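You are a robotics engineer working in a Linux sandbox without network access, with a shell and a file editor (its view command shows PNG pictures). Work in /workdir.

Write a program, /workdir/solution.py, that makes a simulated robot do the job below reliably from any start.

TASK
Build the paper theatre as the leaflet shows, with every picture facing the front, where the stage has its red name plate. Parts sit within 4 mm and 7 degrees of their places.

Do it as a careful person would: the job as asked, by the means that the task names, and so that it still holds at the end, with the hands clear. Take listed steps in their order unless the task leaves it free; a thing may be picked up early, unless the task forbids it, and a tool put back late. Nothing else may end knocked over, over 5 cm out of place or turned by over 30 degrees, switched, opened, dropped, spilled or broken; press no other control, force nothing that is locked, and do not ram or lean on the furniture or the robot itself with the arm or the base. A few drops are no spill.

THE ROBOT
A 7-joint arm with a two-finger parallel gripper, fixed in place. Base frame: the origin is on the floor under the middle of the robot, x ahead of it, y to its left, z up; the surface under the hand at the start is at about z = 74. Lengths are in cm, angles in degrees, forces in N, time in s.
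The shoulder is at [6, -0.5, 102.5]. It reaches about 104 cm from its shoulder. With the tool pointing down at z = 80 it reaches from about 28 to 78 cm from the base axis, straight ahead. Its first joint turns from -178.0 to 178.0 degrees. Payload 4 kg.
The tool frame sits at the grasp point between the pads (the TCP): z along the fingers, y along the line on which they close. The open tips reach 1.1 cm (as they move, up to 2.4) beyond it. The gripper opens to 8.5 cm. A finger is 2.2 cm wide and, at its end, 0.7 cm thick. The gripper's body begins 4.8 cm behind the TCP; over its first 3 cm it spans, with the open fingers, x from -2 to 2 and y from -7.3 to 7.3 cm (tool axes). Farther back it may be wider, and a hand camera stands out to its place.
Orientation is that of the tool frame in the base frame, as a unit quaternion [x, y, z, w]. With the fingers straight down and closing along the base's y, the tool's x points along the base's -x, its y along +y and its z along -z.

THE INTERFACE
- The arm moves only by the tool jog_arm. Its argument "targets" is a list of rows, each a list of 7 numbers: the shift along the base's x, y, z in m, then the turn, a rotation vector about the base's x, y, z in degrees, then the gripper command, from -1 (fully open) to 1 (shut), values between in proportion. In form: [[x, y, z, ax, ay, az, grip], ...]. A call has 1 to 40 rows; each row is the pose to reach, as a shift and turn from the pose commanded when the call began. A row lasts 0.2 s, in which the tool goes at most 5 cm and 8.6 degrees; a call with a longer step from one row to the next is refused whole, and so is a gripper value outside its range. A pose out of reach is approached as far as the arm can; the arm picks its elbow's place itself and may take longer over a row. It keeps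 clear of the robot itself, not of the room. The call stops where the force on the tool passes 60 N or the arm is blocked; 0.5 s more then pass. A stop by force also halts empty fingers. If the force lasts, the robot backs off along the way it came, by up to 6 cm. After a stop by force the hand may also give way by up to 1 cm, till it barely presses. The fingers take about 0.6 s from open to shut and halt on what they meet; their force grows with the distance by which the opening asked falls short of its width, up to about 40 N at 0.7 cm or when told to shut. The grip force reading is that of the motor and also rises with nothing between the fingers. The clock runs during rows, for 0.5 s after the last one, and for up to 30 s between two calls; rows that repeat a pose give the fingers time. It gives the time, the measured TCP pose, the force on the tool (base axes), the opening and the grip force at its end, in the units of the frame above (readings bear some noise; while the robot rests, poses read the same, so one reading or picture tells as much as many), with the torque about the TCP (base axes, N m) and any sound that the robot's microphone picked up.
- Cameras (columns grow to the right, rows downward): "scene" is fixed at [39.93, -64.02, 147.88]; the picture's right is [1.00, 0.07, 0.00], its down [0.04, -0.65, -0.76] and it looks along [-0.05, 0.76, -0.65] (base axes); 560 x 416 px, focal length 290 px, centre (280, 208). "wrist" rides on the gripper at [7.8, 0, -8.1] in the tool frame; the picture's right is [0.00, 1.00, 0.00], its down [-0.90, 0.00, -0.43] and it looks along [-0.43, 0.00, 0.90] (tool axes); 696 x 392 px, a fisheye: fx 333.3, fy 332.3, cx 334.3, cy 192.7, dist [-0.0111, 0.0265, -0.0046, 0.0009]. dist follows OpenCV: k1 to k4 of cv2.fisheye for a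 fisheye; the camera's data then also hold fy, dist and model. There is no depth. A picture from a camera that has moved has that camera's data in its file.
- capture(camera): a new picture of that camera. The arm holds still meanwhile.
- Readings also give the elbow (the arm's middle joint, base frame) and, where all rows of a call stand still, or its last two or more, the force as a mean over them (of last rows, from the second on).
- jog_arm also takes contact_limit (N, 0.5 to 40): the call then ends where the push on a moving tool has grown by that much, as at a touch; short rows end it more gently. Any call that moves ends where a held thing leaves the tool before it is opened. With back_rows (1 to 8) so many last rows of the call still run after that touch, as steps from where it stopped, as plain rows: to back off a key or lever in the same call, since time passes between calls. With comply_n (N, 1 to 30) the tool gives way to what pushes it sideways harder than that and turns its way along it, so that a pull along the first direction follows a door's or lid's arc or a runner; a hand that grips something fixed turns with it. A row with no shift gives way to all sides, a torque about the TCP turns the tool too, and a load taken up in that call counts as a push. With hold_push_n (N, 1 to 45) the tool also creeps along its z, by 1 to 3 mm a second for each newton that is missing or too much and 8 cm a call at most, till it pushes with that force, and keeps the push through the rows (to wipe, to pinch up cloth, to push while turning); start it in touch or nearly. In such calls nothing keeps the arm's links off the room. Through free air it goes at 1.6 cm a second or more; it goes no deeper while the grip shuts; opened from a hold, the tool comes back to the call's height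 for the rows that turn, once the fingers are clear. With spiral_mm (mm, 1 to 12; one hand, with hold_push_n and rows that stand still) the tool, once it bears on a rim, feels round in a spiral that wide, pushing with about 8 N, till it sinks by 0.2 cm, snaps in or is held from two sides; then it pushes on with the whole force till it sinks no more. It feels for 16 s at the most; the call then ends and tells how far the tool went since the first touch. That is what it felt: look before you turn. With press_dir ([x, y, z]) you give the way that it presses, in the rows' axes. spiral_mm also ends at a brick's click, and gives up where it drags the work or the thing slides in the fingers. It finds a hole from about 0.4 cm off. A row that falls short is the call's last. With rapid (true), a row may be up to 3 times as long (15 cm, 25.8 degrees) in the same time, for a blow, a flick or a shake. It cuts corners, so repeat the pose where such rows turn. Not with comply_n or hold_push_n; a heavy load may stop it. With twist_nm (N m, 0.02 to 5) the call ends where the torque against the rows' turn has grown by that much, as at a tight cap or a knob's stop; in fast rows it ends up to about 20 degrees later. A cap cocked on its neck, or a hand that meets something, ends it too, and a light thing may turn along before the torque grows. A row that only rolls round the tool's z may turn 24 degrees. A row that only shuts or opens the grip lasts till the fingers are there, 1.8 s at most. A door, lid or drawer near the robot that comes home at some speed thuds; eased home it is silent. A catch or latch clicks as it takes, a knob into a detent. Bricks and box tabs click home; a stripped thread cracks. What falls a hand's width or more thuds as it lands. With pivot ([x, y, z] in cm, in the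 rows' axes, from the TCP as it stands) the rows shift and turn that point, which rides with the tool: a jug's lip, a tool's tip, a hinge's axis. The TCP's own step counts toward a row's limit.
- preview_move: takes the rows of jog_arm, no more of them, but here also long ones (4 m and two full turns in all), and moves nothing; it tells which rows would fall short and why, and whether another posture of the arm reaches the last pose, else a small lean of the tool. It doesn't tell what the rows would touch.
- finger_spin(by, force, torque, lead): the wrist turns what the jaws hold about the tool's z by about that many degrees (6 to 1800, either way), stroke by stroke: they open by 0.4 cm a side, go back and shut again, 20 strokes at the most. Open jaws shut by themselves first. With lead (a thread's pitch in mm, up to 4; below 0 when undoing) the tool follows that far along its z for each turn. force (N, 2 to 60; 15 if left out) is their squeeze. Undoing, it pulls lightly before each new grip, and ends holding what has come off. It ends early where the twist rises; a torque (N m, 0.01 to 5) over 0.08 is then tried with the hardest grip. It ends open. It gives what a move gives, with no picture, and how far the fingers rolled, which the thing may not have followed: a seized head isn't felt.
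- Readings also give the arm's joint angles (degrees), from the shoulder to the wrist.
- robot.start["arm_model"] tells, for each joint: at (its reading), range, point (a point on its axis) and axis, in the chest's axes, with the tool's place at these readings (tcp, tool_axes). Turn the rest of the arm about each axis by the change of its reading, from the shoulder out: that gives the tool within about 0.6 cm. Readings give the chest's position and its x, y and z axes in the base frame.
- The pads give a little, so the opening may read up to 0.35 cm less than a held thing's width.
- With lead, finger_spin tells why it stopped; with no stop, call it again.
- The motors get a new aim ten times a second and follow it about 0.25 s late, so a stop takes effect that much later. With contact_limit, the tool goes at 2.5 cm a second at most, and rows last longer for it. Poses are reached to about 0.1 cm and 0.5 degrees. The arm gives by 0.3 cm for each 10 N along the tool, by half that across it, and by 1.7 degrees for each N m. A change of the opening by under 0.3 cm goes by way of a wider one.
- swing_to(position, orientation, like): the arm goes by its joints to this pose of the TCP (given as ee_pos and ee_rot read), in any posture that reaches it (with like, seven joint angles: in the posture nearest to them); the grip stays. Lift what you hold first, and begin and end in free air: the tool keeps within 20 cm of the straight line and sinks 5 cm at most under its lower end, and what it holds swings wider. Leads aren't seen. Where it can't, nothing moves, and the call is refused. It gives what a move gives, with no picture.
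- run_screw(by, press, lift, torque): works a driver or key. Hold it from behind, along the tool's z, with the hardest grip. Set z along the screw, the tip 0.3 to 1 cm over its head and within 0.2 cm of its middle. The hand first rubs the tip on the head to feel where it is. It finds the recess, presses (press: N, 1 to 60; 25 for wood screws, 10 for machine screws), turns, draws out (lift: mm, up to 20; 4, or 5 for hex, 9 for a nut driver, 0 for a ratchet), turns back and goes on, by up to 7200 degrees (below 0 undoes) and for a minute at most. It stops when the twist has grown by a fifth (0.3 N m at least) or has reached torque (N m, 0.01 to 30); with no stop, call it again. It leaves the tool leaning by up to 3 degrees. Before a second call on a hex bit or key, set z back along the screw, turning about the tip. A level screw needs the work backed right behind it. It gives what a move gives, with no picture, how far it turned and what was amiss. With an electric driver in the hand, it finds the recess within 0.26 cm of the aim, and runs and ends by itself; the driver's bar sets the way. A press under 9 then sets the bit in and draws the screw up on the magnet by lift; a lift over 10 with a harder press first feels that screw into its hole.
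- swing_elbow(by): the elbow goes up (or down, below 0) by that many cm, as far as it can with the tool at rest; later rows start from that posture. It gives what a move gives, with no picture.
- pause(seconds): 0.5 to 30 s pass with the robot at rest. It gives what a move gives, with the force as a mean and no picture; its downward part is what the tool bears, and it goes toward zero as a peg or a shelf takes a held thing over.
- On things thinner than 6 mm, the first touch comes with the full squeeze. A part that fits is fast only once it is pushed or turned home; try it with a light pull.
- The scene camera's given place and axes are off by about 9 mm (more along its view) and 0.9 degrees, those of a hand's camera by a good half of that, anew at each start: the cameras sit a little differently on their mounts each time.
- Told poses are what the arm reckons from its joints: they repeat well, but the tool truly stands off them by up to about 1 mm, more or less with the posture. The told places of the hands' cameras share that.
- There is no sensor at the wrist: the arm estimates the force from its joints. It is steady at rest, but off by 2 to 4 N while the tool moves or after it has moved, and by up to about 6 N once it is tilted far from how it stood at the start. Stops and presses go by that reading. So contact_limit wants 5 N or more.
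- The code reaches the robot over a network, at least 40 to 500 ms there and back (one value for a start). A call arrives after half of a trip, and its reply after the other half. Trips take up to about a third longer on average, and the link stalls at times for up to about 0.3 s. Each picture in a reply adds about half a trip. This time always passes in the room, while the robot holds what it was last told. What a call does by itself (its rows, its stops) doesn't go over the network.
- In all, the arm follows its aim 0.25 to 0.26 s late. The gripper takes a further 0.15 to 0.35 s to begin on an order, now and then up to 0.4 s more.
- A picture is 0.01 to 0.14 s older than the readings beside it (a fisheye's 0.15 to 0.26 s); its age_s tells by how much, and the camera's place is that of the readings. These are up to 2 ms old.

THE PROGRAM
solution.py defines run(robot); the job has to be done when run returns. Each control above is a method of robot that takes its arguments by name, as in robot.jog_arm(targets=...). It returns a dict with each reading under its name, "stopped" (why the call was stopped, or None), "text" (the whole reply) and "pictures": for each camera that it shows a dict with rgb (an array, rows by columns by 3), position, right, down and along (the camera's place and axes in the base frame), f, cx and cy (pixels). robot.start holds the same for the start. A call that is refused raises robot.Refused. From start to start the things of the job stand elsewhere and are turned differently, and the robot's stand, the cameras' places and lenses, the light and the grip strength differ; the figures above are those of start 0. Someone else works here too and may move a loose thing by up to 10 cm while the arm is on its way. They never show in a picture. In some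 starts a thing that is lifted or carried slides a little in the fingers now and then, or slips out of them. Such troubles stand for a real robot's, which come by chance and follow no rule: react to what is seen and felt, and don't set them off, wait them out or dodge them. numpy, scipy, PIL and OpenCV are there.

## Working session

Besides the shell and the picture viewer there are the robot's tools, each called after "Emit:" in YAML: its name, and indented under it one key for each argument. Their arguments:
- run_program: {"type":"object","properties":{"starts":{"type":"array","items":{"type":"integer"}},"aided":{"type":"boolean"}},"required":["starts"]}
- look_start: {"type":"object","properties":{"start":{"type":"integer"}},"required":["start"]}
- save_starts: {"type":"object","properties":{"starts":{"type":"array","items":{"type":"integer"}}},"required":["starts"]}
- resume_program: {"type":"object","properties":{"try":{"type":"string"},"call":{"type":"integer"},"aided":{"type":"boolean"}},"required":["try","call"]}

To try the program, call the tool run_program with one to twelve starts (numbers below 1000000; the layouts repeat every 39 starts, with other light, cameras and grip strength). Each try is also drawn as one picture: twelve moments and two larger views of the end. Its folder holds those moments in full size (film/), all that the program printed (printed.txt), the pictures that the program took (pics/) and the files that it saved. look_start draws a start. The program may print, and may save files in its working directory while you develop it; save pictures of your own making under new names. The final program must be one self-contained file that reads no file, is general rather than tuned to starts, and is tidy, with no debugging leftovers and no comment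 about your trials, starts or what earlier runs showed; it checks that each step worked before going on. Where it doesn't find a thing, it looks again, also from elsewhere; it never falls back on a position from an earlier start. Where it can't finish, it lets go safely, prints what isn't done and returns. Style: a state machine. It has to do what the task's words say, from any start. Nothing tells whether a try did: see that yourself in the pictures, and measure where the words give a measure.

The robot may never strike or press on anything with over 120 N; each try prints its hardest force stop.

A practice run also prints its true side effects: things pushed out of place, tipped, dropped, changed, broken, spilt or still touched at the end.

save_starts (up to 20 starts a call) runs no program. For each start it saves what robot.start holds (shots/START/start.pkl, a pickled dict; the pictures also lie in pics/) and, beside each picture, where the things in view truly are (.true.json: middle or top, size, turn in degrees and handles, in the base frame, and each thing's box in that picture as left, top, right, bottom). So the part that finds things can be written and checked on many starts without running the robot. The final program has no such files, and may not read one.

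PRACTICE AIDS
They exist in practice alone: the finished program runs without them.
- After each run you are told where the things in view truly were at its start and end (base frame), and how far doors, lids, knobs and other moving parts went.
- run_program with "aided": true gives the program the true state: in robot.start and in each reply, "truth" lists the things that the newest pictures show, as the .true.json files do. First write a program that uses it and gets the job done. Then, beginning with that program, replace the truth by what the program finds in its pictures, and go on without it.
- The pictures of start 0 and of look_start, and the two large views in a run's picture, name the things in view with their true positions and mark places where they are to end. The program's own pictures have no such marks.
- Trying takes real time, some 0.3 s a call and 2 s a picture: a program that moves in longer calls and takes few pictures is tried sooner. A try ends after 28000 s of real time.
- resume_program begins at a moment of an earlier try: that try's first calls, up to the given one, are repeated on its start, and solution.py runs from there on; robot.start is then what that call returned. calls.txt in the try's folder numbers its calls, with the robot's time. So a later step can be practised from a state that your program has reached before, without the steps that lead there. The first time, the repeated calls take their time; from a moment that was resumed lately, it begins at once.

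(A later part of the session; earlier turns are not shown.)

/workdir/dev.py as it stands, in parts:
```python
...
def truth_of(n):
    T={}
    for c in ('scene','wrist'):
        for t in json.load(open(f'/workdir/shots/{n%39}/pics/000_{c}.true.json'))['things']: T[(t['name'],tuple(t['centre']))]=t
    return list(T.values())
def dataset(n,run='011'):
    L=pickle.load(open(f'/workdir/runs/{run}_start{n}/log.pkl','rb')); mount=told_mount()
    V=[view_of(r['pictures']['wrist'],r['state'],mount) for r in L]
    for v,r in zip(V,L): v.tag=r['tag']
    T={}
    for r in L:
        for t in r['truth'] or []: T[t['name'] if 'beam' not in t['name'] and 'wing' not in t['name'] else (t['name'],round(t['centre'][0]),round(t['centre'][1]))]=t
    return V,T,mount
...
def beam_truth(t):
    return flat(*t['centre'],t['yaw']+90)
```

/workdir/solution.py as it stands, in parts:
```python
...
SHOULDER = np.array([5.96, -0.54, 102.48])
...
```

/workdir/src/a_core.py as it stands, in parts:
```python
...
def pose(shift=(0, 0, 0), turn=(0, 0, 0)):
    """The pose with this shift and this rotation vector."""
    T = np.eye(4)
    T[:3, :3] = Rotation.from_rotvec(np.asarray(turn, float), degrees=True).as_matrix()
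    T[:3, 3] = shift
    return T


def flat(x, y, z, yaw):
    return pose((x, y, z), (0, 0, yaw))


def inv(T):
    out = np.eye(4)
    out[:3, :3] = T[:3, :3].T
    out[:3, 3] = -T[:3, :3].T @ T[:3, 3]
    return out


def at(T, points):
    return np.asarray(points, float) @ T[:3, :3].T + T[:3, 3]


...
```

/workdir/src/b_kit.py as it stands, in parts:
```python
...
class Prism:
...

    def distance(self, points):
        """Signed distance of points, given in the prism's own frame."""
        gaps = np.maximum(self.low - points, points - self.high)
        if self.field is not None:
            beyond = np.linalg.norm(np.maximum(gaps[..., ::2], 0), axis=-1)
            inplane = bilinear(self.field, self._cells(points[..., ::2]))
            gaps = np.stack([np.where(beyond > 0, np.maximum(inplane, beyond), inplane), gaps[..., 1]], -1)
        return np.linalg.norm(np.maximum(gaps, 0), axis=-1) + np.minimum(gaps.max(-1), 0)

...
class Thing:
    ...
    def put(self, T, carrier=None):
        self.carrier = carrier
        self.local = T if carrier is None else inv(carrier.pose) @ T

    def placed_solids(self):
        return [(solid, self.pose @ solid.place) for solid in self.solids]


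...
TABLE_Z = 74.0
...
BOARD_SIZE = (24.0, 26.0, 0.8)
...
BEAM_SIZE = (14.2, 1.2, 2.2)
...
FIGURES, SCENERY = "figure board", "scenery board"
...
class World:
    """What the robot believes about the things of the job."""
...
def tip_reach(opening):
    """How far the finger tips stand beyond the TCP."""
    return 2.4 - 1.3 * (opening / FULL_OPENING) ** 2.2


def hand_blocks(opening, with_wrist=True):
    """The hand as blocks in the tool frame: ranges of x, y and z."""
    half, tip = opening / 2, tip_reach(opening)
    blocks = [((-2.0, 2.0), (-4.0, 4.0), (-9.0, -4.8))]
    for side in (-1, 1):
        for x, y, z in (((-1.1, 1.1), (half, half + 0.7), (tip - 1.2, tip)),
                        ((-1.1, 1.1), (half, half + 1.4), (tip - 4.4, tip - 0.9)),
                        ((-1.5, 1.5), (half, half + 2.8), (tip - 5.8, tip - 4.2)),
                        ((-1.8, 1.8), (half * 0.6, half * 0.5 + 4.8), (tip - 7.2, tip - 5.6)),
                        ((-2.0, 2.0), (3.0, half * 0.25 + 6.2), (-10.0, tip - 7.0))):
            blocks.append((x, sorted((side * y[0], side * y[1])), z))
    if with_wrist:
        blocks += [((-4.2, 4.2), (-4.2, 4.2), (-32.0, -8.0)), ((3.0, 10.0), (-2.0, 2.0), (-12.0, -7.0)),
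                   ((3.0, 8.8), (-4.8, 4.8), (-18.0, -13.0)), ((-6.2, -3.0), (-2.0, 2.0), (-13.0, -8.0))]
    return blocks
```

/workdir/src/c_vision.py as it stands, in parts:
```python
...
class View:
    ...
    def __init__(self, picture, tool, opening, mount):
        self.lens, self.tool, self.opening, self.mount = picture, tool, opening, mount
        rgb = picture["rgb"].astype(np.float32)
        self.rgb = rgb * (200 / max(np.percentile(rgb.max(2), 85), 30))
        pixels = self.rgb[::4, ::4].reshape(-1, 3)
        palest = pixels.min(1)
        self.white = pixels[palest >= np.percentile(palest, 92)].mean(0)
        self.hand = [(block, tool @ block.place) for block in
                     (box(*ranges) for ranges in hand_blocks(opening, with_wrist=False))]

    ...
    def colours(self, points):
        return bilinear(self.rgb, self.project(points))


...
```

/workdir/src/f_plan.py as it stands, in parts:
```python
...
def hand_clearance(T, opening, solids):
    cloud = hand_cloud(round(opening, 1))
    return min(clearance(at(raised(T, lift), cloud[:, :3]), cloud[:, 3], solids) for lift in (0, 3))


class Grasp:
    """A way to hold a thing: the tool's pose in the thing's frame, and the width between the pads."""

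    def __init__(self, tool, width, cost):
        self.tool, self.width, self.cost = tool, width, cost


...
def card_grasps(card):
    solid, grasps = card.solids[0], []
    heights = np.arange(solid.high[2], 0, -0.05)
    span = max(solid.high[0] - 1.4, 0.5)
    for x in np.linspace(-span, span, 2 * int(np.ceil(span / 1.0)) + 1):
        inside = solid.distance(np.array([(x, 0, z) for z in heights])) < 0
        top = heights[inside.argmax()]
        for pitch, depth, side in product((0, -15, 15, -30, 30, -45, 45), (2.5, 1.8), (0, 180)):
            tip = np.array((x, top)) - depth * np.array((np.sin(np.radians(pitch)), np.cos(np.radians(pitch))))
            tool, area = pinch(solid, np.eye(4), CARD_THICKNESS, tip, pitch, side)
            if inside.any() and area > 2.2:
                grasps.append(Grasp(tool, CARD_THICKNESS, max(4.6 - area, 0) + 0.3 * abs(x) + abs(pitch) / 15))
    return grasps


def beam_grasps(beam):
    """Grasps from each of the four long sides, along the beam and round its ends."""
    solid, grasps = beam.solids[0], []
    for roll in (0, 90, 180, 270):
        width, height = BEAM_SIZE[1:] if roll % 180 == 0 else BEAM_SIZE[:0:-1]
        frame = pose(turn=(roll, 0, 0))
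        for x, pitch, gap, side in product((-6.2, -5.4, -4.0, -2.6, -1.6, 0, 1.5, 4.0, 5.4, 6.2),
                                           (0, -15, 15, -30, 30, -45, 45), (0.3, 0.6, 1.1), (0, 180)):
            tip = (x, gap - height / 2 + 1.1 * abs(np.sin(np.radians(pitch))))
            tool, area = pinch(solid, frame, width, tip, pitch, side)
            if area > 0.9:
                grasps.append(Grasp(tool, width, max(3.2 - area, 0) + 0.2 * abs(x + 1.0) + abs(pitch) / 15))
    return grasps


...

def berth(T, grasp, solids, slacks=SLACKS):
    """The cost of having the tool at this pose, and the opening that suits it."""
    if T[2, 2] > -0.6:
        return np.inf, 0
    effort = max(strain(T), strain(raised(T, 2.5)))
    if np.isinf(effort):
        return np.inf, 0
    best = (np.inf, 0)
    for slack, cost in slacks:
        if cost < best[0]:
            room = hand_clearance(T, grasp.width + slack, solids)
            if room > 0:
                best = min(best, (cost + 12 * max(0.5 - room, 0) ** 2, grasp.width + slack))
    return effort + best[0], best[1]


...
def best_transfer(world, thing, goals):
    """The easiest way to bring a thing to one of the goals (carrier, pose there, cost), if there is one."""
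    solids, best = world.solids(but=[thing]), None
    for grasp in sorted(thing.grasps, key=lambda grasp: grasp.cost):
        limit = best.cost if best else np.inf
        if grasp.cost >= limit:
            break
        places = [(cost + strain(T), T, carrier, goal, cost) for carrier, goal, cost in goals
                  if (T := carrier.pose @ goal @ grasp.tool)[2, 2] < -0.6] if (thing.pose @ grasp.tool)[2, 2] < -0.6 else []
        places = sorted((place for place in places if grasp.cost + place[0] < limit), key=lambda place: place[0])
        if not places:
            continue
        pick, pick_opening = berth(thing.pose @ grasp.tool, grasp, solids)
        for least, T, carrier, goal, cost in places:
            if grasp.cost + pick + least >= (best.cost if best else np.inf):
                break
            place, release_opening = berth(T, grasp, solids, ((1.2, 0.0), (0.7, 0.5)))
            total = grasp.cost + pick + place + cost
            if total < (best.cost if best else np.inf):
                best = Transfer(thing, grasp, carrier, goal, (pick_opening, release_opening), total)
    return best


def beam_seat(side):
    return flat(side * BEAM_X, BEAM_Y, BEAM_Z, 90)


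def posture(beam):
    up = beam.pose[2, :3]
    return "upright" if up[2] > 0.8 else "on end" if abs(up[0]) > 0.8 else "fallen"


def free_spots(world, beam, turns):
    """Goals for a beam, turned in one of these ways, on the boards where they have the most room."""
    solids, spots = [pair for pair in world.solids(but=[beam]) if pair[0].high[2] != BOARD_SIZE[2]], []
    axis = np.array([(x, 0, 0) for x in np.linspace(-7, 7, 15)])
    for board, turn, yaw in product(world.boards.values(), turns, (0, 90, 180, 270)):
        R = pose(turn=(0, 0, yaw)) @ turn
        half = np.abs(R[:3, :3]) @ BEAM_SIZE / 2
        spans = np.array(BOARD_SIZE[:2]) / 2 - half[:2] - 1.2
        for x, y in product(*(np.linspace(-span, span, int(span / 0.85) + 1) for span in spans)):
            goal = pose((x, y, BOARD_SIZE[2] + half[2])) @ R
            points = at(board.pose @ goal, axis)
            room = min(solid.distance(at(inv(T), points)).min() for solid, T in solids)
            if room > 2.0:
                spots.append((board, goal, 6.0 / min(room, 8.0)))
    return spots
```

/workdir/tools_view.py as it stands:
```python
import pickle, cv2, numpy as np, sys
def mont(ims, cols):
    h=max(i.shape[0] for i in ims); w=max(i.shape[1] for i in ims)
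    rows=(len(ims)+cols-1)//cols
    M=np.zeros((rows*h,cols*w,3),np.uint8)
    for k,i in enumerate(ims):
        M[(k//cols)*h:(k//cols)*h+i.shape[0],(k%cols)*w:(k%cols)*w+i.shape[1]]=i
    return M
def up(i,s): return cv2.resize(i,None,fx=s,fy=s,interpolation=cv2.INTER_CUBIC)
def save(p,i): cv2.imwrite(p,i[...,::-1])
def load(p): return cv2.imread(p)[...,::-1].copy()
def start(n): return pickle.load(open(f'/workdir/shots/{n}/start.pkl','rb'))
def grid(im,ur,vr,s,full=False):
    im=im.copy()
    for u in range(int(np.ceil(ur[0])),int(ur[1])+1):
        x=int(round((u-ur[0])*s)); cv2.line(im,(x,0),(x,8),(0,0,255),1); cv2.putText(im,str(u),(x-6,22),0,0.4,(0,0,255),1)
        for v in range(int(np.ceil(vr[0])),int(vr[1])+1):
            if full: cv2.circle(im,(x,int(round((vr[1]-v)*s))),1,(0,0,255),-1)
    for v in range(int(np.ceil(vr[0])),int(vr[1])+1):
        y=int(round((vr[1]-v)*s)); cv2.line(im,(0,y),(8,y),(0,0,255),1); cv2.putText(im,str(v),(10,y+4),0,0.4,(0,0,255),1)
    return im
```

```bash
cd /workdir && python3 - <<'EOF'
s=open('src/f_plan.py').read()
i=s.index('def free_spots')
s=s[:i]+'''def pick_cost(world, beam, T, from_above):
    """How hard it would be to take up a beam at this pose; `from_above` asks for a grasp from its upper side."""
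    solids, best = world.solids(but=[beam]), 30.0
    for grasp in beam.grasps:
        if grasp.cost >= best:
            break
        if grasp.tool[2, 2] < -0.6 or not from_above:
            best = min(best, grasp.cost + berth(T @ grasp.tool, grasp, solids)[0])
    return best


UPRIGHT = [np.eye(4)]
ON_END = [pose(turn=(0, 90, 0)), pose(turn=(0, -90, 0))]


def free_spots(world, beam, turns):
    """Goals for a beam, turned in one of these ways, on the boards where they have the most room."""
    solids, spots = [pair for pair in world.solids(but=[beam]) if pair[0].high[2] != BOARD_SIZE[2]], []
    axis = np.array([(x, 0, 0) for x in np.linspace(-7, 7, 15)])
    for board, turn, yaw in product(world.boards.values(), turns, (0, 90, 180, 270)):
        R = pose(turn=(0, 0, yaw)) @ turn
        half = np.abs(R[:3, :3]) @ BEAM_SIZE / 2
        spans = np.array(BOARD_SIZE[:2]) / 2 - half[:2] - 1.2
        places = np.array(list(product(*(np.linspace(-span, span, int(span / 0.25) + 1) for span in spans),
                                       [BOARD_SIZE[2] + half[2]])))
        points = at(board.pose, places[:, None] + at(R, axis))
        room = np.min([solid.distance(at(inv(T), points)).min(1) for solid, T in solids], axis=0)
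        for _ in range(3):
            best = room.argmax()
            if room[best] > 2.0:
                goal = pose(places[best]) @ R
                onward = pick_cost(world, beam, board.pose @ goal, turns is UPRIGHT or turns is ON_END)
                spots.append((board, goal, onward + 4.0 / min(room[best], 6.0)))
            room[np.linalg.norm(places - places[best], axis=1) < 6] = 0
    return [spot for spot in spots if spot[2] < 15]


def beam_aside(world, beam):
    """The next step toward having a beam upright on a free spot.  A fallen one gets there by way of its end."""
    if posture(beam) != "fallen":
        return best_transfer(world, beam, free_spots(world, beam, UPRIGHT))
    rolled = pose(turn=(90 * round(np.degrees(np.arctan2(*beam.pose[2, 1:3])) / 90), 0, 0))
    return (best_transfer(world, beam, free_spots(world, beam, ON_END))
            or best_transfer(world, beam, free_spots(world, beam, [rolled])))


def beam_onward(world, beam, seats):
    """The next step toward having a beam in one of these seats."""
    direct = posture(beam) == "upright" and best_transfer(world, beam, [(world.stage, seat, 0) for seat in seats])
    if direct and (direct.cost < 4.5 or beam.carrier is not None):
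        return direct
    return beam_aside(world, beam) or direct or None
'''
s=s.replace("for grasp in sorted(thing.grasps, key=lambda grasp: grasp.cost):","for grasp in thing.grasps:")
s=s.replace("abs(pitch) / 15))\n    return grasps","abs(pitch) / 15))\n    return sorted(grasps, key=lambda grasp: grasp.cost)")
open('src/f_plan.py','w').write(s)
EOF
cat >> dev.py <<'EOF'
NAMES={'fountain figure':'fountain','armchair figure':'armchair','flower urn figure':'flower urn','dancer figure':'dancer','footlight strip':'footlights','garden backdrop':'backdrop','stage arch':'arch','roof crest':'crest'}
_G={}
def true_world(n):
    W=World(); T=truth_of(n)
    for t in T:
        if t['name']=='theatre stage': W.stage.put(flat(*t['centre'][:2],74,t['yaw']))
        if t['name'] in NAMES:
            c=W.card[NAMES[t['name']]]
            if c.board.pose is None: c.board.put(flat(*t['centre'][:2],74.8,t['yaw'])@inv(c.rack))
    for b,t in zip(W.beams,[t for t in T if t['name']=='roof beam']):
        b.put(beam_truth(t)@pose(turn=(t['tilt'] if t['tilt']>60 else 0,0,0)))
    W.leaflet.put(W.stage.pose@pose((0,0,-200)))
    for c in W.cards+W.beams:
        if c.name not in _G: _G[c.name]=(card_grasps if c in W.cards else beam_grasps)(c)
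        c.grasps=_G[c.name]
    return W
def describe(tr):
    if not tr: return 'NONE'
    g=tr.grasp.tool; tip=at(g,(0,0,2.4))
    return '%s c%.1f tip(%.1f %.1f %.1f) dir%s op%.1f/%.1f'%(tr.thing.name,tr.cost,*tip,np.round(g[:3,2],1).tolist(),tr.pick_opening,tr.release_opening)
EOF
cat > t8.py <<'EOF'
from dev import *
for n in map(int,sys.argv[1:]) if sys.argv[1:] else range(39):
    t0=time.time(); W=true_world(n); out=[]
    if any(b.pose is None for b in W.boards.values()): print(n,'board unknown'); continue
    def do(tr,pre=''):
        if not tr or tr.cost>2.5 or pre or sys.argv[1:]: out.append(pre+describe(tr))
        if tr: tr.thing.put(tr.carrier.pose@tr.goal,tr.carrier)
        return tr
    for c in W.cards[:-1]:
        for b in W.beams:
            now=pick_cost(W,b,b.pose,False); old=c.carrier,c.local; c.carrier,c.local=W.stage,c.seat
            later=pick_cost(W,b,b.pose,False); c.carrier,c.local=old
            if later>max(now+1.5,3.5):
                while do(beam_aside(W,b),'EARLY(%s %.1f>%.1f) '%(c.name,later,now)) and posture(b)!='upright': pass
        if not do(best_transfer(W,c,[(W.stage,c.seat,0)])): out[-1]+=' '+c.name; c.put(W.stage.pose@c.seat,W.stage)
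    seats=[beam_seat(-1),beam_seat(1)]
    for b in W.beams:
        for k in range(5):
            tr=beam_onward(W,b,seats); do(tr,'' if tr and tr.carrier is W.stage else posture(b)+' ')
            if not tr: break
            if tr.carrier is W.stage: seats=[s for s in seats if s is not tr.goal]; break
    do(best_transfer(W,W.crest,[(W.stage,W.crest.seat,0)]))
    print(n,'t%.0f'%(time.time()-t0),' | '.join(out),flush=True)
EOF
python3 t8.py 0 | tr '|' '\n'; timeout 550 python3 t8.py
```

```text
0 t15 fountain c0.0 tip(0.0 0.0 4.4) dir[0.0, 0.0, -1.0] op2.2/1.4 
 armchair c0.0 tip(0.0 0.0 3.9) dir[0.0, 0.0, -1.0] op2.2/1.4 
 flower urn c0.0 tip(0.0 0.0 3.8) dir[0.0, 0.0, -1.0] op2.2/1.4 
 footlights c1.8 tip(0.0 0.0 1.9) dir[0.0, 0.0, -1.0] op1.4/1.4 
 dancer c0.6 tip(0.0 0.0 5.3) dir[0.0, 0.0, -1.0] op2.2/1.4 
 backdrop c0.0 tip(0.0 0.0 10.3) dir[0.0, 0.0, -1.0] op2.2/1.4 
 left tree c0.0 tip(0.0 0.0 9.9) dir[0.0, 0.0, -1.0] op2.2/1.4 
 right tree c0.0 tip(0.0 0.0 9.9) dir[0.0, 0.0, -1.0] op2.2/1.4 
 left column c0.0 tip(0.0 0.0 9.9) dir[0.0, 0.0, -1.0] op2.2/1.4 
 right column c0.0 tip(0.0 0.0 9.9) dir[0.0, 0.0, -1.0] op2.2/1.4 
 arch c0.0 tip(0.0 0.0 10.3) dir[0.0, 0.0, -1.0] op2.2/1.4 
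 first beam c0.3 tip(-1.6 0.0 -0.5) dir[-0.0, 0.0, -1.0] op3.2/2.4 
 second beam c0.8 tip(-2.6 0.0 -0.5) dir[-0.0, 0.0, -1.0] op3.2/2.4 
 crest c0.1 tip(0.0 0.0 2.3) dir[0.0, 0.0, -1.0] op2.2/1.4
0 t21 
1 t22 footlights c3.5 tip(5.2 0.0 1.9) dir[0.0, 0.0, -1.0] op2.2/1.4
2 t162 fallen second beam c7.1 tip(1.5 -0.1 0.0) dir[0.3, -1.0, 0.0] op3.4/3.4 | fallen second beam c4.4 tip(-1.6 -0.1 0.0) dir[0.0, -1.0, 0.0] op4.2/3.4 | fallen second beam c4.4 tip(-1.6 -0.1 0.0) dir[0.0, -1.0, 0.0] op4.2/3.4 | fallen second beam c4.4 tip(-1.6 -0.1 0.0) dir[0.0, -1.0, 0.0] op4.2/3.4 | fallen second beam c4.4 tip(-1.6 -0.1 0.0) dir[0.0, -1.0, 0.0] op4.2/3.4
3 t46 upright second beam c2.1 tip(-6.2 0.0 -0.5) dir[-0.0, 0.0, -1.0] op3.2/2.4
4 t14 footlights c3.5 tip(5.2 0.0 1.9) dir[0.0, 0.0, -1.0] op2.2/1.4 | upright NONE | crest c3.3 tip(1.5 0.0 2.3) dir[-0.3, 0.0, -1.0] op2.2/1.4
5 t17 upright first beam c8.5 tip(6.2 0.0 0.3) dir[0.7, 0.0, -0.7] op3.2/2.4
6 t21 upright NONE
7 t19 footlights c3.1 tip(5.2 0.0 1.9) dir[-0.0, 0.0, -1.0] op2.2/1.4
8 t86 footlights c3.0 tip(5.2 0.0 1.9) dir[0.0, 0.0, -1.0] op2.2/1.4 | EARLY(backdrop 30.0>7.2) second beam c9.3 tip(5.4 0.0 0.3) dir[-0.7, 0.0, -0.7] op2.4/2.4 | backdrop c4.7 tip(1.3 0.0 10.6) dir[0.5, 0.0, -0.9] op2.2/1.4
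9 t52 second beam c2.9 tip(-1.6 0.0 -0.2) dir[0.3, 0.0, -1.0] op1.9/2.4
10 t83 footlights c7.2 tip(4.7 0.0 2.0) dir[-0.3, 0.0, -1.0] op1.4/1.4 | dancer c2.6 tip(-0.1 0.0 5.3) dir[-0.3, 0.0, -1.0] op2.2/1.4 | fallen NONE | second beam c3.2 tip(-0.0 0.0 0.3) dir[-0.3, 0.0, -1.0] op3.2/2.4 | crest c6.1 tip(1.1 0.0 2.4) dir[-0.5, 0.0, -0.9] op2.2/1.4
```

```bash
cd /workdir && python3 - <<'EOF'
s=open('src/a_core.py').read()
s=s.replace("T[:3, :3] = Rotation.from_rotvec(np.asarray(turn, float), degrees=True).as_matrix()","T[:3, :3] = cv2.Rodrigues(np.radians(np.asarray(turn, float)))[0]")
open('src/a_core.py','w').write(s)

s=open('src/b_kit.py').read()
i=s.index('def hand_blocks')
s=s[:i]+'''PALM = ((-2.0, 2.0), (-4.0, 4.0), (-9.0, -4.8))
WRIST_BLOCKS = [((-4.2, 4.2), (-4.2, 4.2), (-24.0, -8.0)), ((3.0, 10.0), (-2.0, 2.0), (-12.0, -7.0)),
                ((3.0, 8.8), (-4.8, 4.8), (-18.0, -13.0)), ((-6.2, -3.0), (-2.0, 2.0), (-13.0, -8.0))]


def finger_blocks(opening):
    """Both fingers with their links, as blocks in the tool frame: ranges of x, y and z."""
    half, tip = opening / 2, tip_reach(opening)
    knuckles = np.linspace((half + 2.55, tip - 5.1), (5.55 + 0.08 * opening, -6.3 - 0.28 * opening), 4)
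    blocks = [((-1.1, 1.1), (half, half + 0.7), (tip - 1.2, tip)), ((-1.1, 1.1), (half, half + 1.4), (tip - 4.6, tip - 0.9))]
    blocks += [((-1.9, 1.9), (y - 2.5, y + 0.7), (z - 1.3, z + 0.7)) for y, z in knuckles]
    return blocks + [(x, (-y[1], -y[0]), z) for x, y, z in blocks]
'''
open('src/b_kit.py','w').write(s)

s=open('src/c_vision.py').read()
s=s.replace("hand_blocks(opening, with_wrist=False)","[PALM, *finger_blocks(opening)]")
open('src/c_vision.py','w').write(s)

s=open('src/f_plan.py').read()
i=s.index('@cache'); j=s.index('class Grasp')
s=s[:i]+'''def skin(blocks, step):
    """Points on the faces of these blocks."""
    points = []
    for ranges in blocks:
        low, high = np.array(ranges).T
        grid = np.stack(np.meshgrid(*(np.linspace(a, b, int((b - a) / step) + 2) for a, b in ranges)), -1).reshape(-1, 3)
        points.append(grid[((grid == low) | (grid == high)).any(1)])
    return np.concatenate(points)


BODY = skin([PALM, *WRIST_BLOCKS], 1.4)


@cache
def hand_cloud(opening):
    """Points on the hand, and the room that each of them needs."""
    blocks = finger_blocks(opening)
    tips = skin([block for block in blocks if block[2][1] > 0], 0.6)
    rest = np.concatenate([skin([block for block in blocks if block[2][1] <= 0], 1.2), BODY])
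    return np.concatenate([tips, rest]), np.repeat([0.12, 0.6], [len(tips), len(rest)])


class Obstacles:
    """The table and the things on it, but for one."""

    def __init__(self, world, but):
        placed = world.solids(but=[but])
        self.solids = [(solid, inv(T)) for solid, T in placed]
        corners = np.array([at(T, list(product(*zip(solid.low, solid.high)))) for solid, T in placed])
        self.low, self.high = corners.min(1) - 1.2, corners.max(1) + 1.2

    def distance(self, points):
        return np.min([solid.distance(at(back, points)) for solid, back in self.solids], axis=0)

    def clearance(self, T, opening):
        """The room, up to 0.6 cm, that the hand has to spare at this pose and on its way up from it."""
        cloud, room = hand_cloud(round(opening, 1))
        points = at(T, cloud)
        least = min((points[:, 2] - TABLE_Z - room).min(), 0.6)
        for i in np.flatnonzero(((points.min(0) < self.high) & (points.max(0) > self.low)).all(1)):
            solid, back = self.solids[i]
            near = np.flatnonzero(points[:, 2] < self.high[i, 2])
            near = near[((points[near, :2] > self.low[i, :2]) & (points[near, :2] < self.high[i, :2])).all(1)]
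            if len(near) and least > 0:
                swept = points[near] + np.array([[(0, 0, 0)], [(0, 0, 3)]])
                least = min(least, (solid.distance(at(back, swept)) - room[near]).min())
        return least


'''+s[j:]
s=s.replace("if inside.any() and area > 2.2:","if inside.any() and area > 2.2 and solid.distance(at(tool, BODY)).min() > 1.0:")
s=s.replace("(0.3, 0.6, 1.1), (0, 180)","(0.2, 0.6, 1.1), (0, 180)").replace("if area > 0.9:","if area > 0.7:")
s=s.replace("room = hand_clearance(T, grasp.width + slack, solids)","room = obstacles.clearance(T, grasp.width + slack)")
s=s.replace("def berth(T, grasp, solids,","def berth(T, grasp, obstacles,")
s=s.replace("solids, best = world.solids(but=[thing]), None","obstacles, best = Obstacles(world, thing), None")
s=s.replace("grasp.tool, grasp, solids)","grasp.tool, grasp, obstacles)").replace("berth(T, grasp, solids,","berth(T, grasp, obstacles,")
s=s.replace("def pick_cost(world, beam, T, from_above):","def pick_cost(beam, T, obstacles, from_above):").replace("solids, best = world.solids(but=[beam]), 30.0","best = 15.0")
s=s.replace("onward = pick_cost(world, beam, board.pose @ goal, turns is UPRIGHT or turns is ON_END)","onward = pick_cost(beam, board.pose @ goal, obstacles, turns is UPRIGHT or turns is ON_END)")
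s=s.replace("""    solids, spots = [pair for pair in world.solids(but=[beam]) if pair[0].high[2] != BOARD_SIZE[2]], []
""","""    obstacles, spots = Obstacles(world, beam), []
    solids = [(solid, back) for solid, back in obstacles.solids if solid.high[2] != BOARD_SIZE[2]]
""").replace("room = np.min([solid.distance(at(inv(T), points)).min(1) for solid, T in solids], axis=0)","room = np.min([solid.distance(at(back, points)).min(1) for solid, back in solids], axis=0)")
s=s.replace("int(span / 0.25) + 1","int(span / 0.4) + 1")
s=s.replace('''    def distance(self, points):
        return np.min([solid.distance(at(back, points)) for solid, back in self.solids], axis=0)

''','')
open('src/f_plan.py','w').write(s)
s=open('t8.py').read()
s=s.replace("pick_cost(W,b,b.pose,False)","pick_cost(b,b.pose,Obstacles(W,b),False)")
open('t8.py','w').write(s)
EOF
export OMP_NUM_THREADS=1 OPENBLAS_NUM_THREADS=1; python3 -m cProfile -s cumtime t8.py 2 | cut -c1-200 | tr '|' '\n' | head -60
```

```text
2 t8 fountain c0.0 tip(0.0 0.0 4.4) dir[0.0, 0.0, -1.0] op2.2/1.4 
 armchair c0.0 tip(0.0 0.0 3.9) dir[0.0, 0.0, -1.0] op2.2/1.4 
 flower urn c0.0 tip(0.0 0.0 3.8) dir[0.0, 0.0, -1.0] op2.2/1.4 
 foot
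         3324381 function calls (3306309 primitive calls) in 8.648 seconds

   Ordered by: cumulative time

   ncalls  tottime  percall  cumtime  percall filename:lineno(function)
    402/1    0.004    0.000    8.649    8.649 {built-in method builtins.exec}
        1    0.002    0.002    8.649    8.649 t8.py:1(<module>)
    36121    0.050    0.000    4.702    0.000 f_plan.py:102(berth)
      108    0.111    0.001    4.465    0.041 f_plan.py:158(pick_cost)
        4    0.000    0.000    3.104    0.776 f_plan.py:205(beam_onward)
        2    0.000    0.000    3.059    1.529 f_plan.py:196(beam_aside)
     6591    0.952    0.000    3.014    0.000 f_plan.py:37(clearance)
        2    0.011    0.006    2.591    1.296 f_plan.py:173(free_spots)
    19290    0.565    0.000    2.528    0.000 b_kit.py:33(distance)
        1    0.000    0.000    2.102    2.102 dev.py:34(true_world)
    11778    0.086    0.000    1.785    0.000 d_arm.py:50(strain)
   127860    1.647    0.000    1.647    0.000 {method 'reduce' of 'numpy.ufunc' objects}
       12    0.057    0.005    1.608    0.134 f_plan.py:69(card_grasps)
    11778    0.359    0.000    1.578    0.000 d_arm.py:37(joints_for)
       57    0.004    0.000    1.571    0.028 __init__.py:1(<module>)
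     5992    0.122    0.000    1.136    0.000 f_plan.py:62(pinch)
    46760    0.241    0.000    0.809    0.000 a_core.py:13(pose)
    25974    0.019    0.000    0.773    0.000 {method 'max' of 'numpy.ndarray' objects}
     7198    0.072    0.000    0.758    0.000 a_core.py:53(bilinear)
    25974    0.012    0.000    0.754    0.000 _methods.py:41(_amax)
    51840    0.271    0.000    0.700    0.000 _linalg.py:2623(norm)
       16    0.033    0.002    0.647    0.040 f_plan.py:126(best_transfer)
    491/1    0.003    0.000    0.615    0.615 <frozen importlib._bootstrap>:1349(_find_and_load)
    490/1    0.002    0.000    0.615    0.615 <frozen importlib._bootstrap>:1304(_find_and_load_unlocked)
    470/1    0.002    0.000    0.615    0.615 <frozen importlib._bootstrap>:911(_load_unlocked)
    382/1    0.001    0.000    0.615    0.615 <frozen importlib._bootstrap_external>:1017(exec_module)
   1164/3    0.002    0.000    0.615    0.205 <frozen importlib._bootstrap>:480(_call_with_frames_removed)
        1    0.000    0.000    0.613    0.613 dev.py:1(<module>)
        1    0.000    0.000    0.576    0.576 a_core.py:1(<module>)
     7198    0.087    0.000    0.524    0.000 _arraypad_impl.py:544(pad)
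    27649    0.494    0.000    0.507    0.000 a_core.py:32(at)
   365/71    0.001    0.000    0.474    0.007 <frozen importlib._bootstrap>:1398(_handle_fromlist)
   466/34    0.001    0.000    0.466    0.014 {built-in method builtins.__import__}
    33677    0.024    0.000    0.427    0.000 {method 'min' of 'numpy.ndarray' objects}
        2    0.024    0.012    0.422    0.211 f_plan.py:84(beam_grasps)
    33677    0.014    0.000    0.403    0.000 _methods.py:45(_amin)
        2    0.000    0.000    0.389    0.195 _support_alternative_backends.py:1(<module>)
    46760    0.365    0.000    0.365    0.000 {Rodrigues}
    74540    0.068    0.000    0.315    0.000 fromnumeric.py:51(_wrapfunc)
13528/12519    0.006    0.000    0.310    0.000 {built-in method builtins.hasattr}
    23556    0.100    0.000    0.288    0.000 d_arm.py:41(<lambda>)
    35334    0.054    0.000    0.270    0.000 fromnumeric.py:2241(clip)
    14396    0.055    0.000    0.250    0.000 _arraypad_impl.py:469(_as_pairs)
    68991    0.173    0.000    0.242    0.000 _twodim_base_impl.py:176(eye)
    31971    0.057    0.000    0.221    0.000 numeric.py:680(flatnonzero)
    25/23    0.000    0.000    0.217    0.009 __init__.py:71(import_module)
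    25/23    0.000    0.000    0.217    0.009 <frozen importlib._bootstrap>:1383(_gcd_import)
    31971    0.023    0.000    0.207    0.000 {method 'all' of 'numpy.ndarray' objects}
        1    0.000    0.000    0.202    0.202 _ndimage_api.py:1(<module>)
    19586    0.137    0.000    0.201    0.000 a_core.py:25(inv)
        1    0.000    0.000    0.188    0.188 _interpolation.py:1(<module>)
```

```bash
cd /workdir && export OMP_NUM_THREADS=1 OPENBLAS_NUM_THREADS=1; (python3 t8.py $(seq 0 19) > /dev/null &) ; sed -i 's/or pre or sys.argv\[1:\]/or pre or len(sys.argv)==2/' t8.py; pkill -f t8.py; (python3 t8.py $(seq 0 19) > v/p1.txt &  python3 t8.py $(seq 20 38) > v/p2.txt; wait); cat v/p1.txt v/p2.txt | sed 's/0\.0/0/g; s/second beam/B2/g; s/first beam/B1/g'
```

```text
Still running in the background as job /tmp/bash_jobs.1000/6d333872cdd2 (pid 2989).
```

```bash
cd /workdir; ps aux | grep t8 | head; cat v/p1.txt v/p2.txt | sed 's/0\.0/0/g; s/second beam/B2/g; s/first beam/B1/g'
```

```text
agent     3017  0.0  0.0   4320  2664 ?        S    09:54   0:00 grep t8
0 t2 
1 t2 footlights c3.5 tip(5.2 0 1.9) dir[0, 0, -1.0] op2.2/1.4 | B2 c3.2 tip(-1.6 0 -0) dir[-0, 0, -1.0] op3.2/2.4
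2 t5 fallen B2 c11.6 tip(5.4 0.3 -0) dir[0.7, -0.7, 0] op4.2/3.4 | on end B2 c6.1 tip(-2.6 0 0.3) dir[0.7, 0, -0.7] op3.2/2.4
3 t4 upright B2 c3.9 tip(-5.4 0 -0.2) dir[0.3, 0, -1.0] op3.2/2.4
4 t5 footlights c3.5 tip(5.2 0 1.9) dir[0, 0, -1.0] op2.2/1.4 | upright NONE | crest c3.3 tip(1.5 0 2.3) dir[-0.3, 0, -1.0] op2.2/1.4
5 t5 upright B1 c7.7 tip(0 0 -0.4) dir[0.5, 0, -0.9] op3.2/2.4
6 t4 upright NONE
7 t2 footlights c3.1 tip(5.2 0 1.9) dir[-0, 0, -1.0] op2.2/1.4
8 t9 footlights c3.0 tip(5.2 0 1.9) dir[0, 0, -1.0] op2.2/1.4 | EARLY(backdrop 15.0>7.7) B2 c9.8 tip(5.4 0 0.3) dir[-0.7, 0, -0.7] op1.9/2.4 | backdrop c4.7 tip(1.3 0 10.6) dir[0.5, 0, -0.9] op2.2/1.4 | B1 c2.6 tip(1.5 0 -0.5) dir[-0, 0, -1.0] op3.2/2.4
9 t3 B2 c2.9 tip(-1.6 0 -0.2) dir[0.3, 0, -1.0] op1.9/2.4
10 t8 footlights c7.2 tip(4.7 0 2.0) dir[-0.3, 0, -1.0] op1.4/1.4 | dancer c2.6 tip(-0.1 0 5.3) dir[-0.3, 0, -1.0] op2.2/1.4 | fallen NONE | B2 c2.9 tip(-0 0 0.3) dir[-0.3, 0, -1.0] op3.2/2.4 | crest c6.1 tip(1.1 0 2.4) dir[-0.5, 0, -0.9] op2.2/1.4
11 t4 B1 c3.8 tip(4.0 0 0.3) dir[-0.3, 0, -1.0] op3.2/2.4 | upright NONE
12 t1 B1 c2.6 tip(1.5 0 -0.5) dir[-0, 0, -1.0] op3.2/2.4
13 t3 B1 c2.8 tip(-1.6 0 -0) dir[0, 0, -1.0] op3.2/2.4
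14 t1 
20 t5 footlights c3.8 tip(-0.5 0 2.0) dir[-0.3, 0, -1.0] op2.2/1.4 | crest c6.4 tip(1.4 0 1.6) dir[-0.3, 0, -1.0] op2.2/1.4
21 t1 
22 t0 
23 t1 
24 t2 B1 c3.5 tip(-2.6 0 0) dir[-0.5, 0, -0.9] op3.2/2.4
25 t12 B1 c2.7 tip(-1.6 0 -0.2) dir[0.3, 0, -1.0] op3.2/2.4 | fallen NONE
26 t1 footlights c3.5 tip(-0.5 0 2.0) dir[-0.3, 0, -1.0] op2.2/1.4
27 t1 B1 c3.7 tip(4.0 0 0.3) dir[-0.3, 0, -1.0] op3.2/2.4
28 t1 
29 t1 
30 t2 B2 c4.2 tip(5.4 0 -0.5) dir[-0, 0, -1.0] op3.2/2.4
31 t0 
32 t0 footlights c2.9 tip(5.2 0 1.9) dir[-0, 0, -1.0] op2.2/1.4
33 t0 
34 t1 
35 t1 
36 t5 upright NONE
37 t1 footlights c2.6 tip(2.6 0 1.9) dir[-0, 0, -1.0] op2.2/1.4
38 t13 upright NONE
```

```bash
cd /workdir; pkill -f t8.py; cat >> dev.py <<'EOF'
def plan_image(W,title='',S=5.0,extra=()):
    im=np.full((int(120*S),int(85*S),3),255,np.uint8)
    P=lambda p:(int((p[0]-10)*S),int((75-p[1])*S))
    for r in (50,60,70): cv2.circle(im,P(SHOULDER),int(r*S),(200,200,255),1)
    for th in W.things:
        if th.pose is None or th.pose[2,3]<0: continue
        for s,T in th.placed_solids():
            c=at(T,list(product(*zip(s.low,s.high)))); h=cv2.convexHull(np.array([P(p) for p in c]))
            cv2.polylines(im,[h],True,(200,0,0) if th in W.beams else (0,120,0) if th in W.cards else (0,0,0),1)
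        if th in W.beams: cv2.putText(im,th.name[0]+posture(th)[0],P(at(th.pose,(-7,0,0))),0,.4,(200,0,0),1)
    cv2.circle(im,P(at(W.stage.pose,(0,-8.4,0))),3,(255,0,0),-1)
    cv2.putText(im,title,(5,20),0,.7,(0,0,0),2)
    return im
EOF
python3 -c "
from dev import *
save('v/a.png',mont([plan_image(true_world(n),str(n),4.5) for n in (4,6,8,10,11,15,25,36,38,20)],5))"
```

```text
(no output)
```

View /workdir/v/a.png

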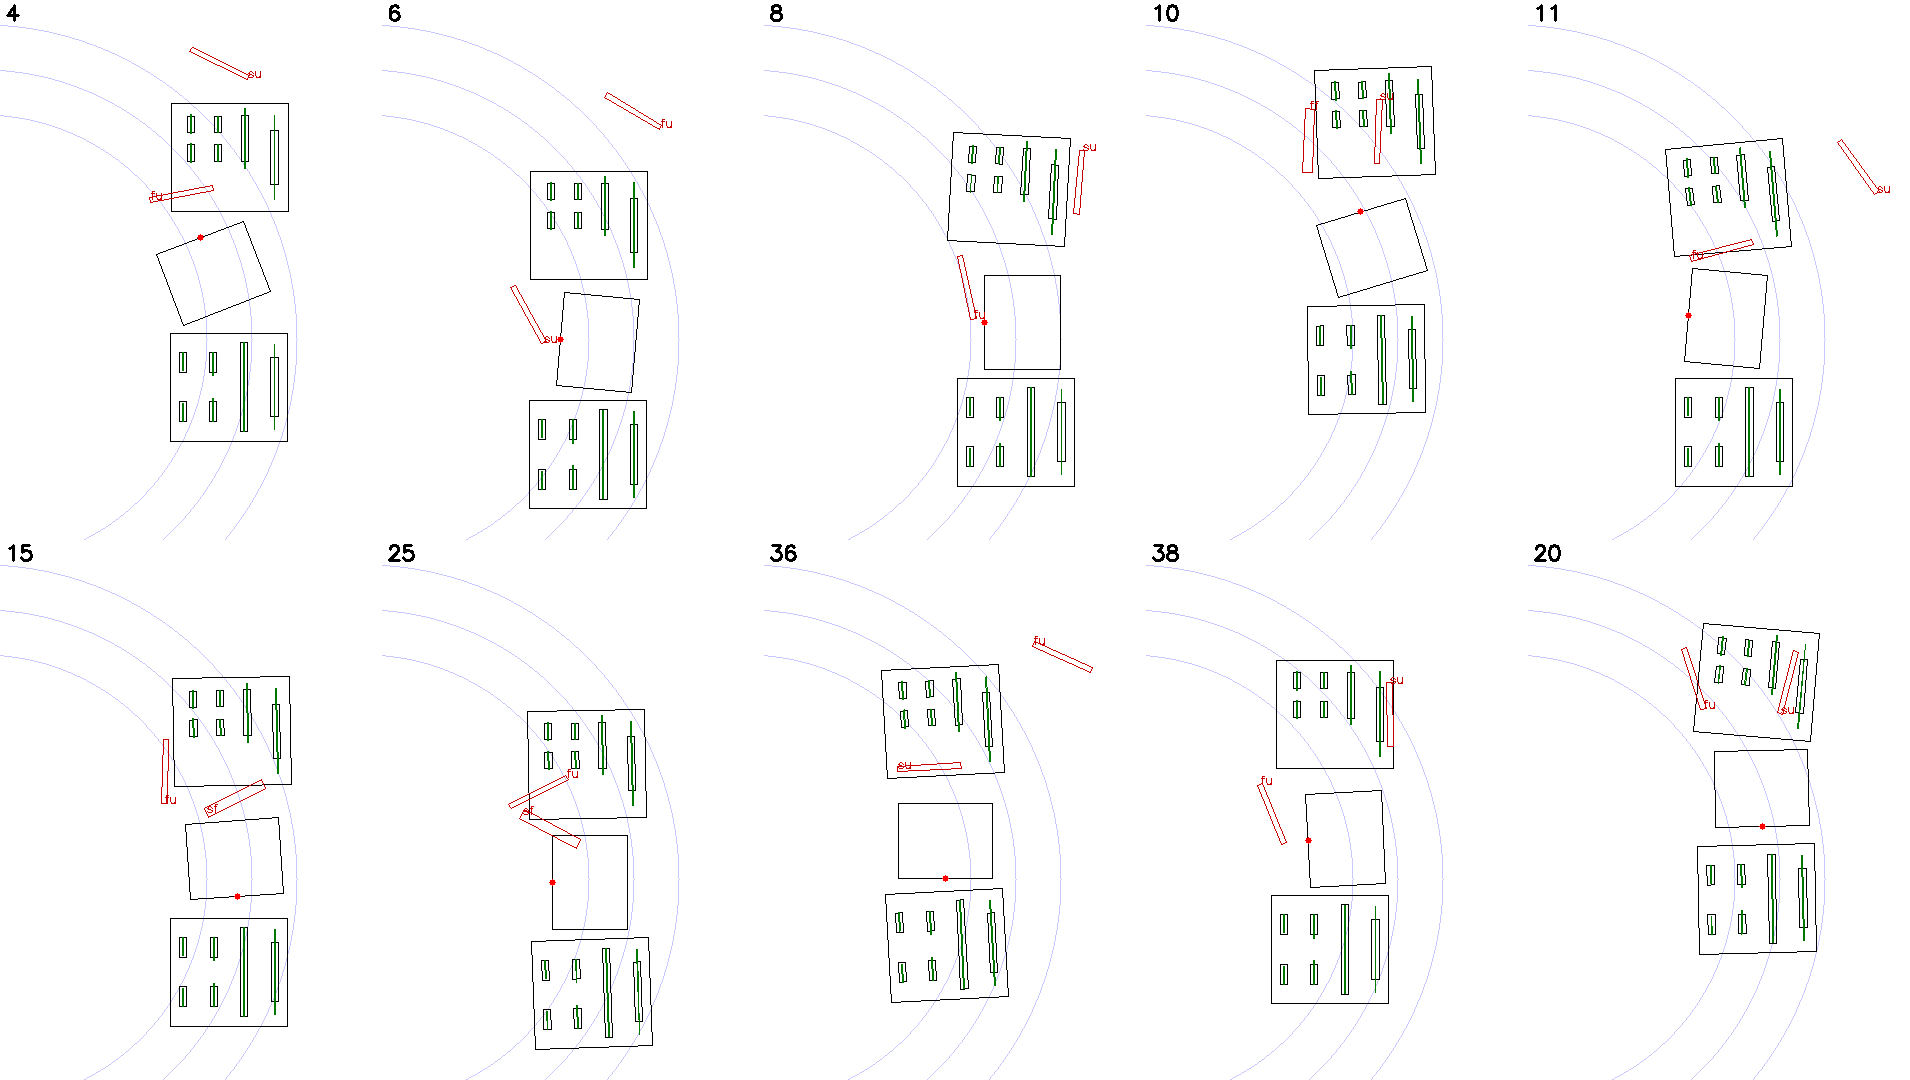

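```bash
cd /workdir; cat > t9.py <<'EOF'
from dev import *
C=pickle.load(open('cal.pkl','rb'))
V,T,m=dataset(2); m[:]=C[2][0]
ims=[]
for v in (V[1],V[10],V[13]):
    s=50
    y,z=np.meshgrid(np.arange(-5,5,1/s),np.arange(3,-5,-1/s))
    im=v.colours(at(v.tool,np.stack([np.full(y.shape,1.1),y,z],-1)))
    im=np.clip(255*(im/255)**.55,0,255).astype(np.uint8)
    for X,Y,Z in finger_blocks(v.opening):
        cv2.rectangle(im,(int((Y[0]+5)*s),int((3-Z[0])*s)),(int((Y[1]+5)*s),int((3-Z[1])*s)),(255,0,0),1)
    ims.append(grid(im,(-5,5),(-5,3),s)); print(v.opening)
save('v/a.png',mont(ims,3))
W=true_world(38); print(inv(W.boards[FIGURES].pose)@W.beams[1].pose)
EOF
python3 t9.py
```

```text
0.0
0.95
3.95
[[ 1.    -0.017  0.     0.1  ]
 [ 0.017  1.     0.    12.2  ]
 [ 0.     0.     1.     1.9  ]
 [ 0.     0.     0.     1.   ]]
```

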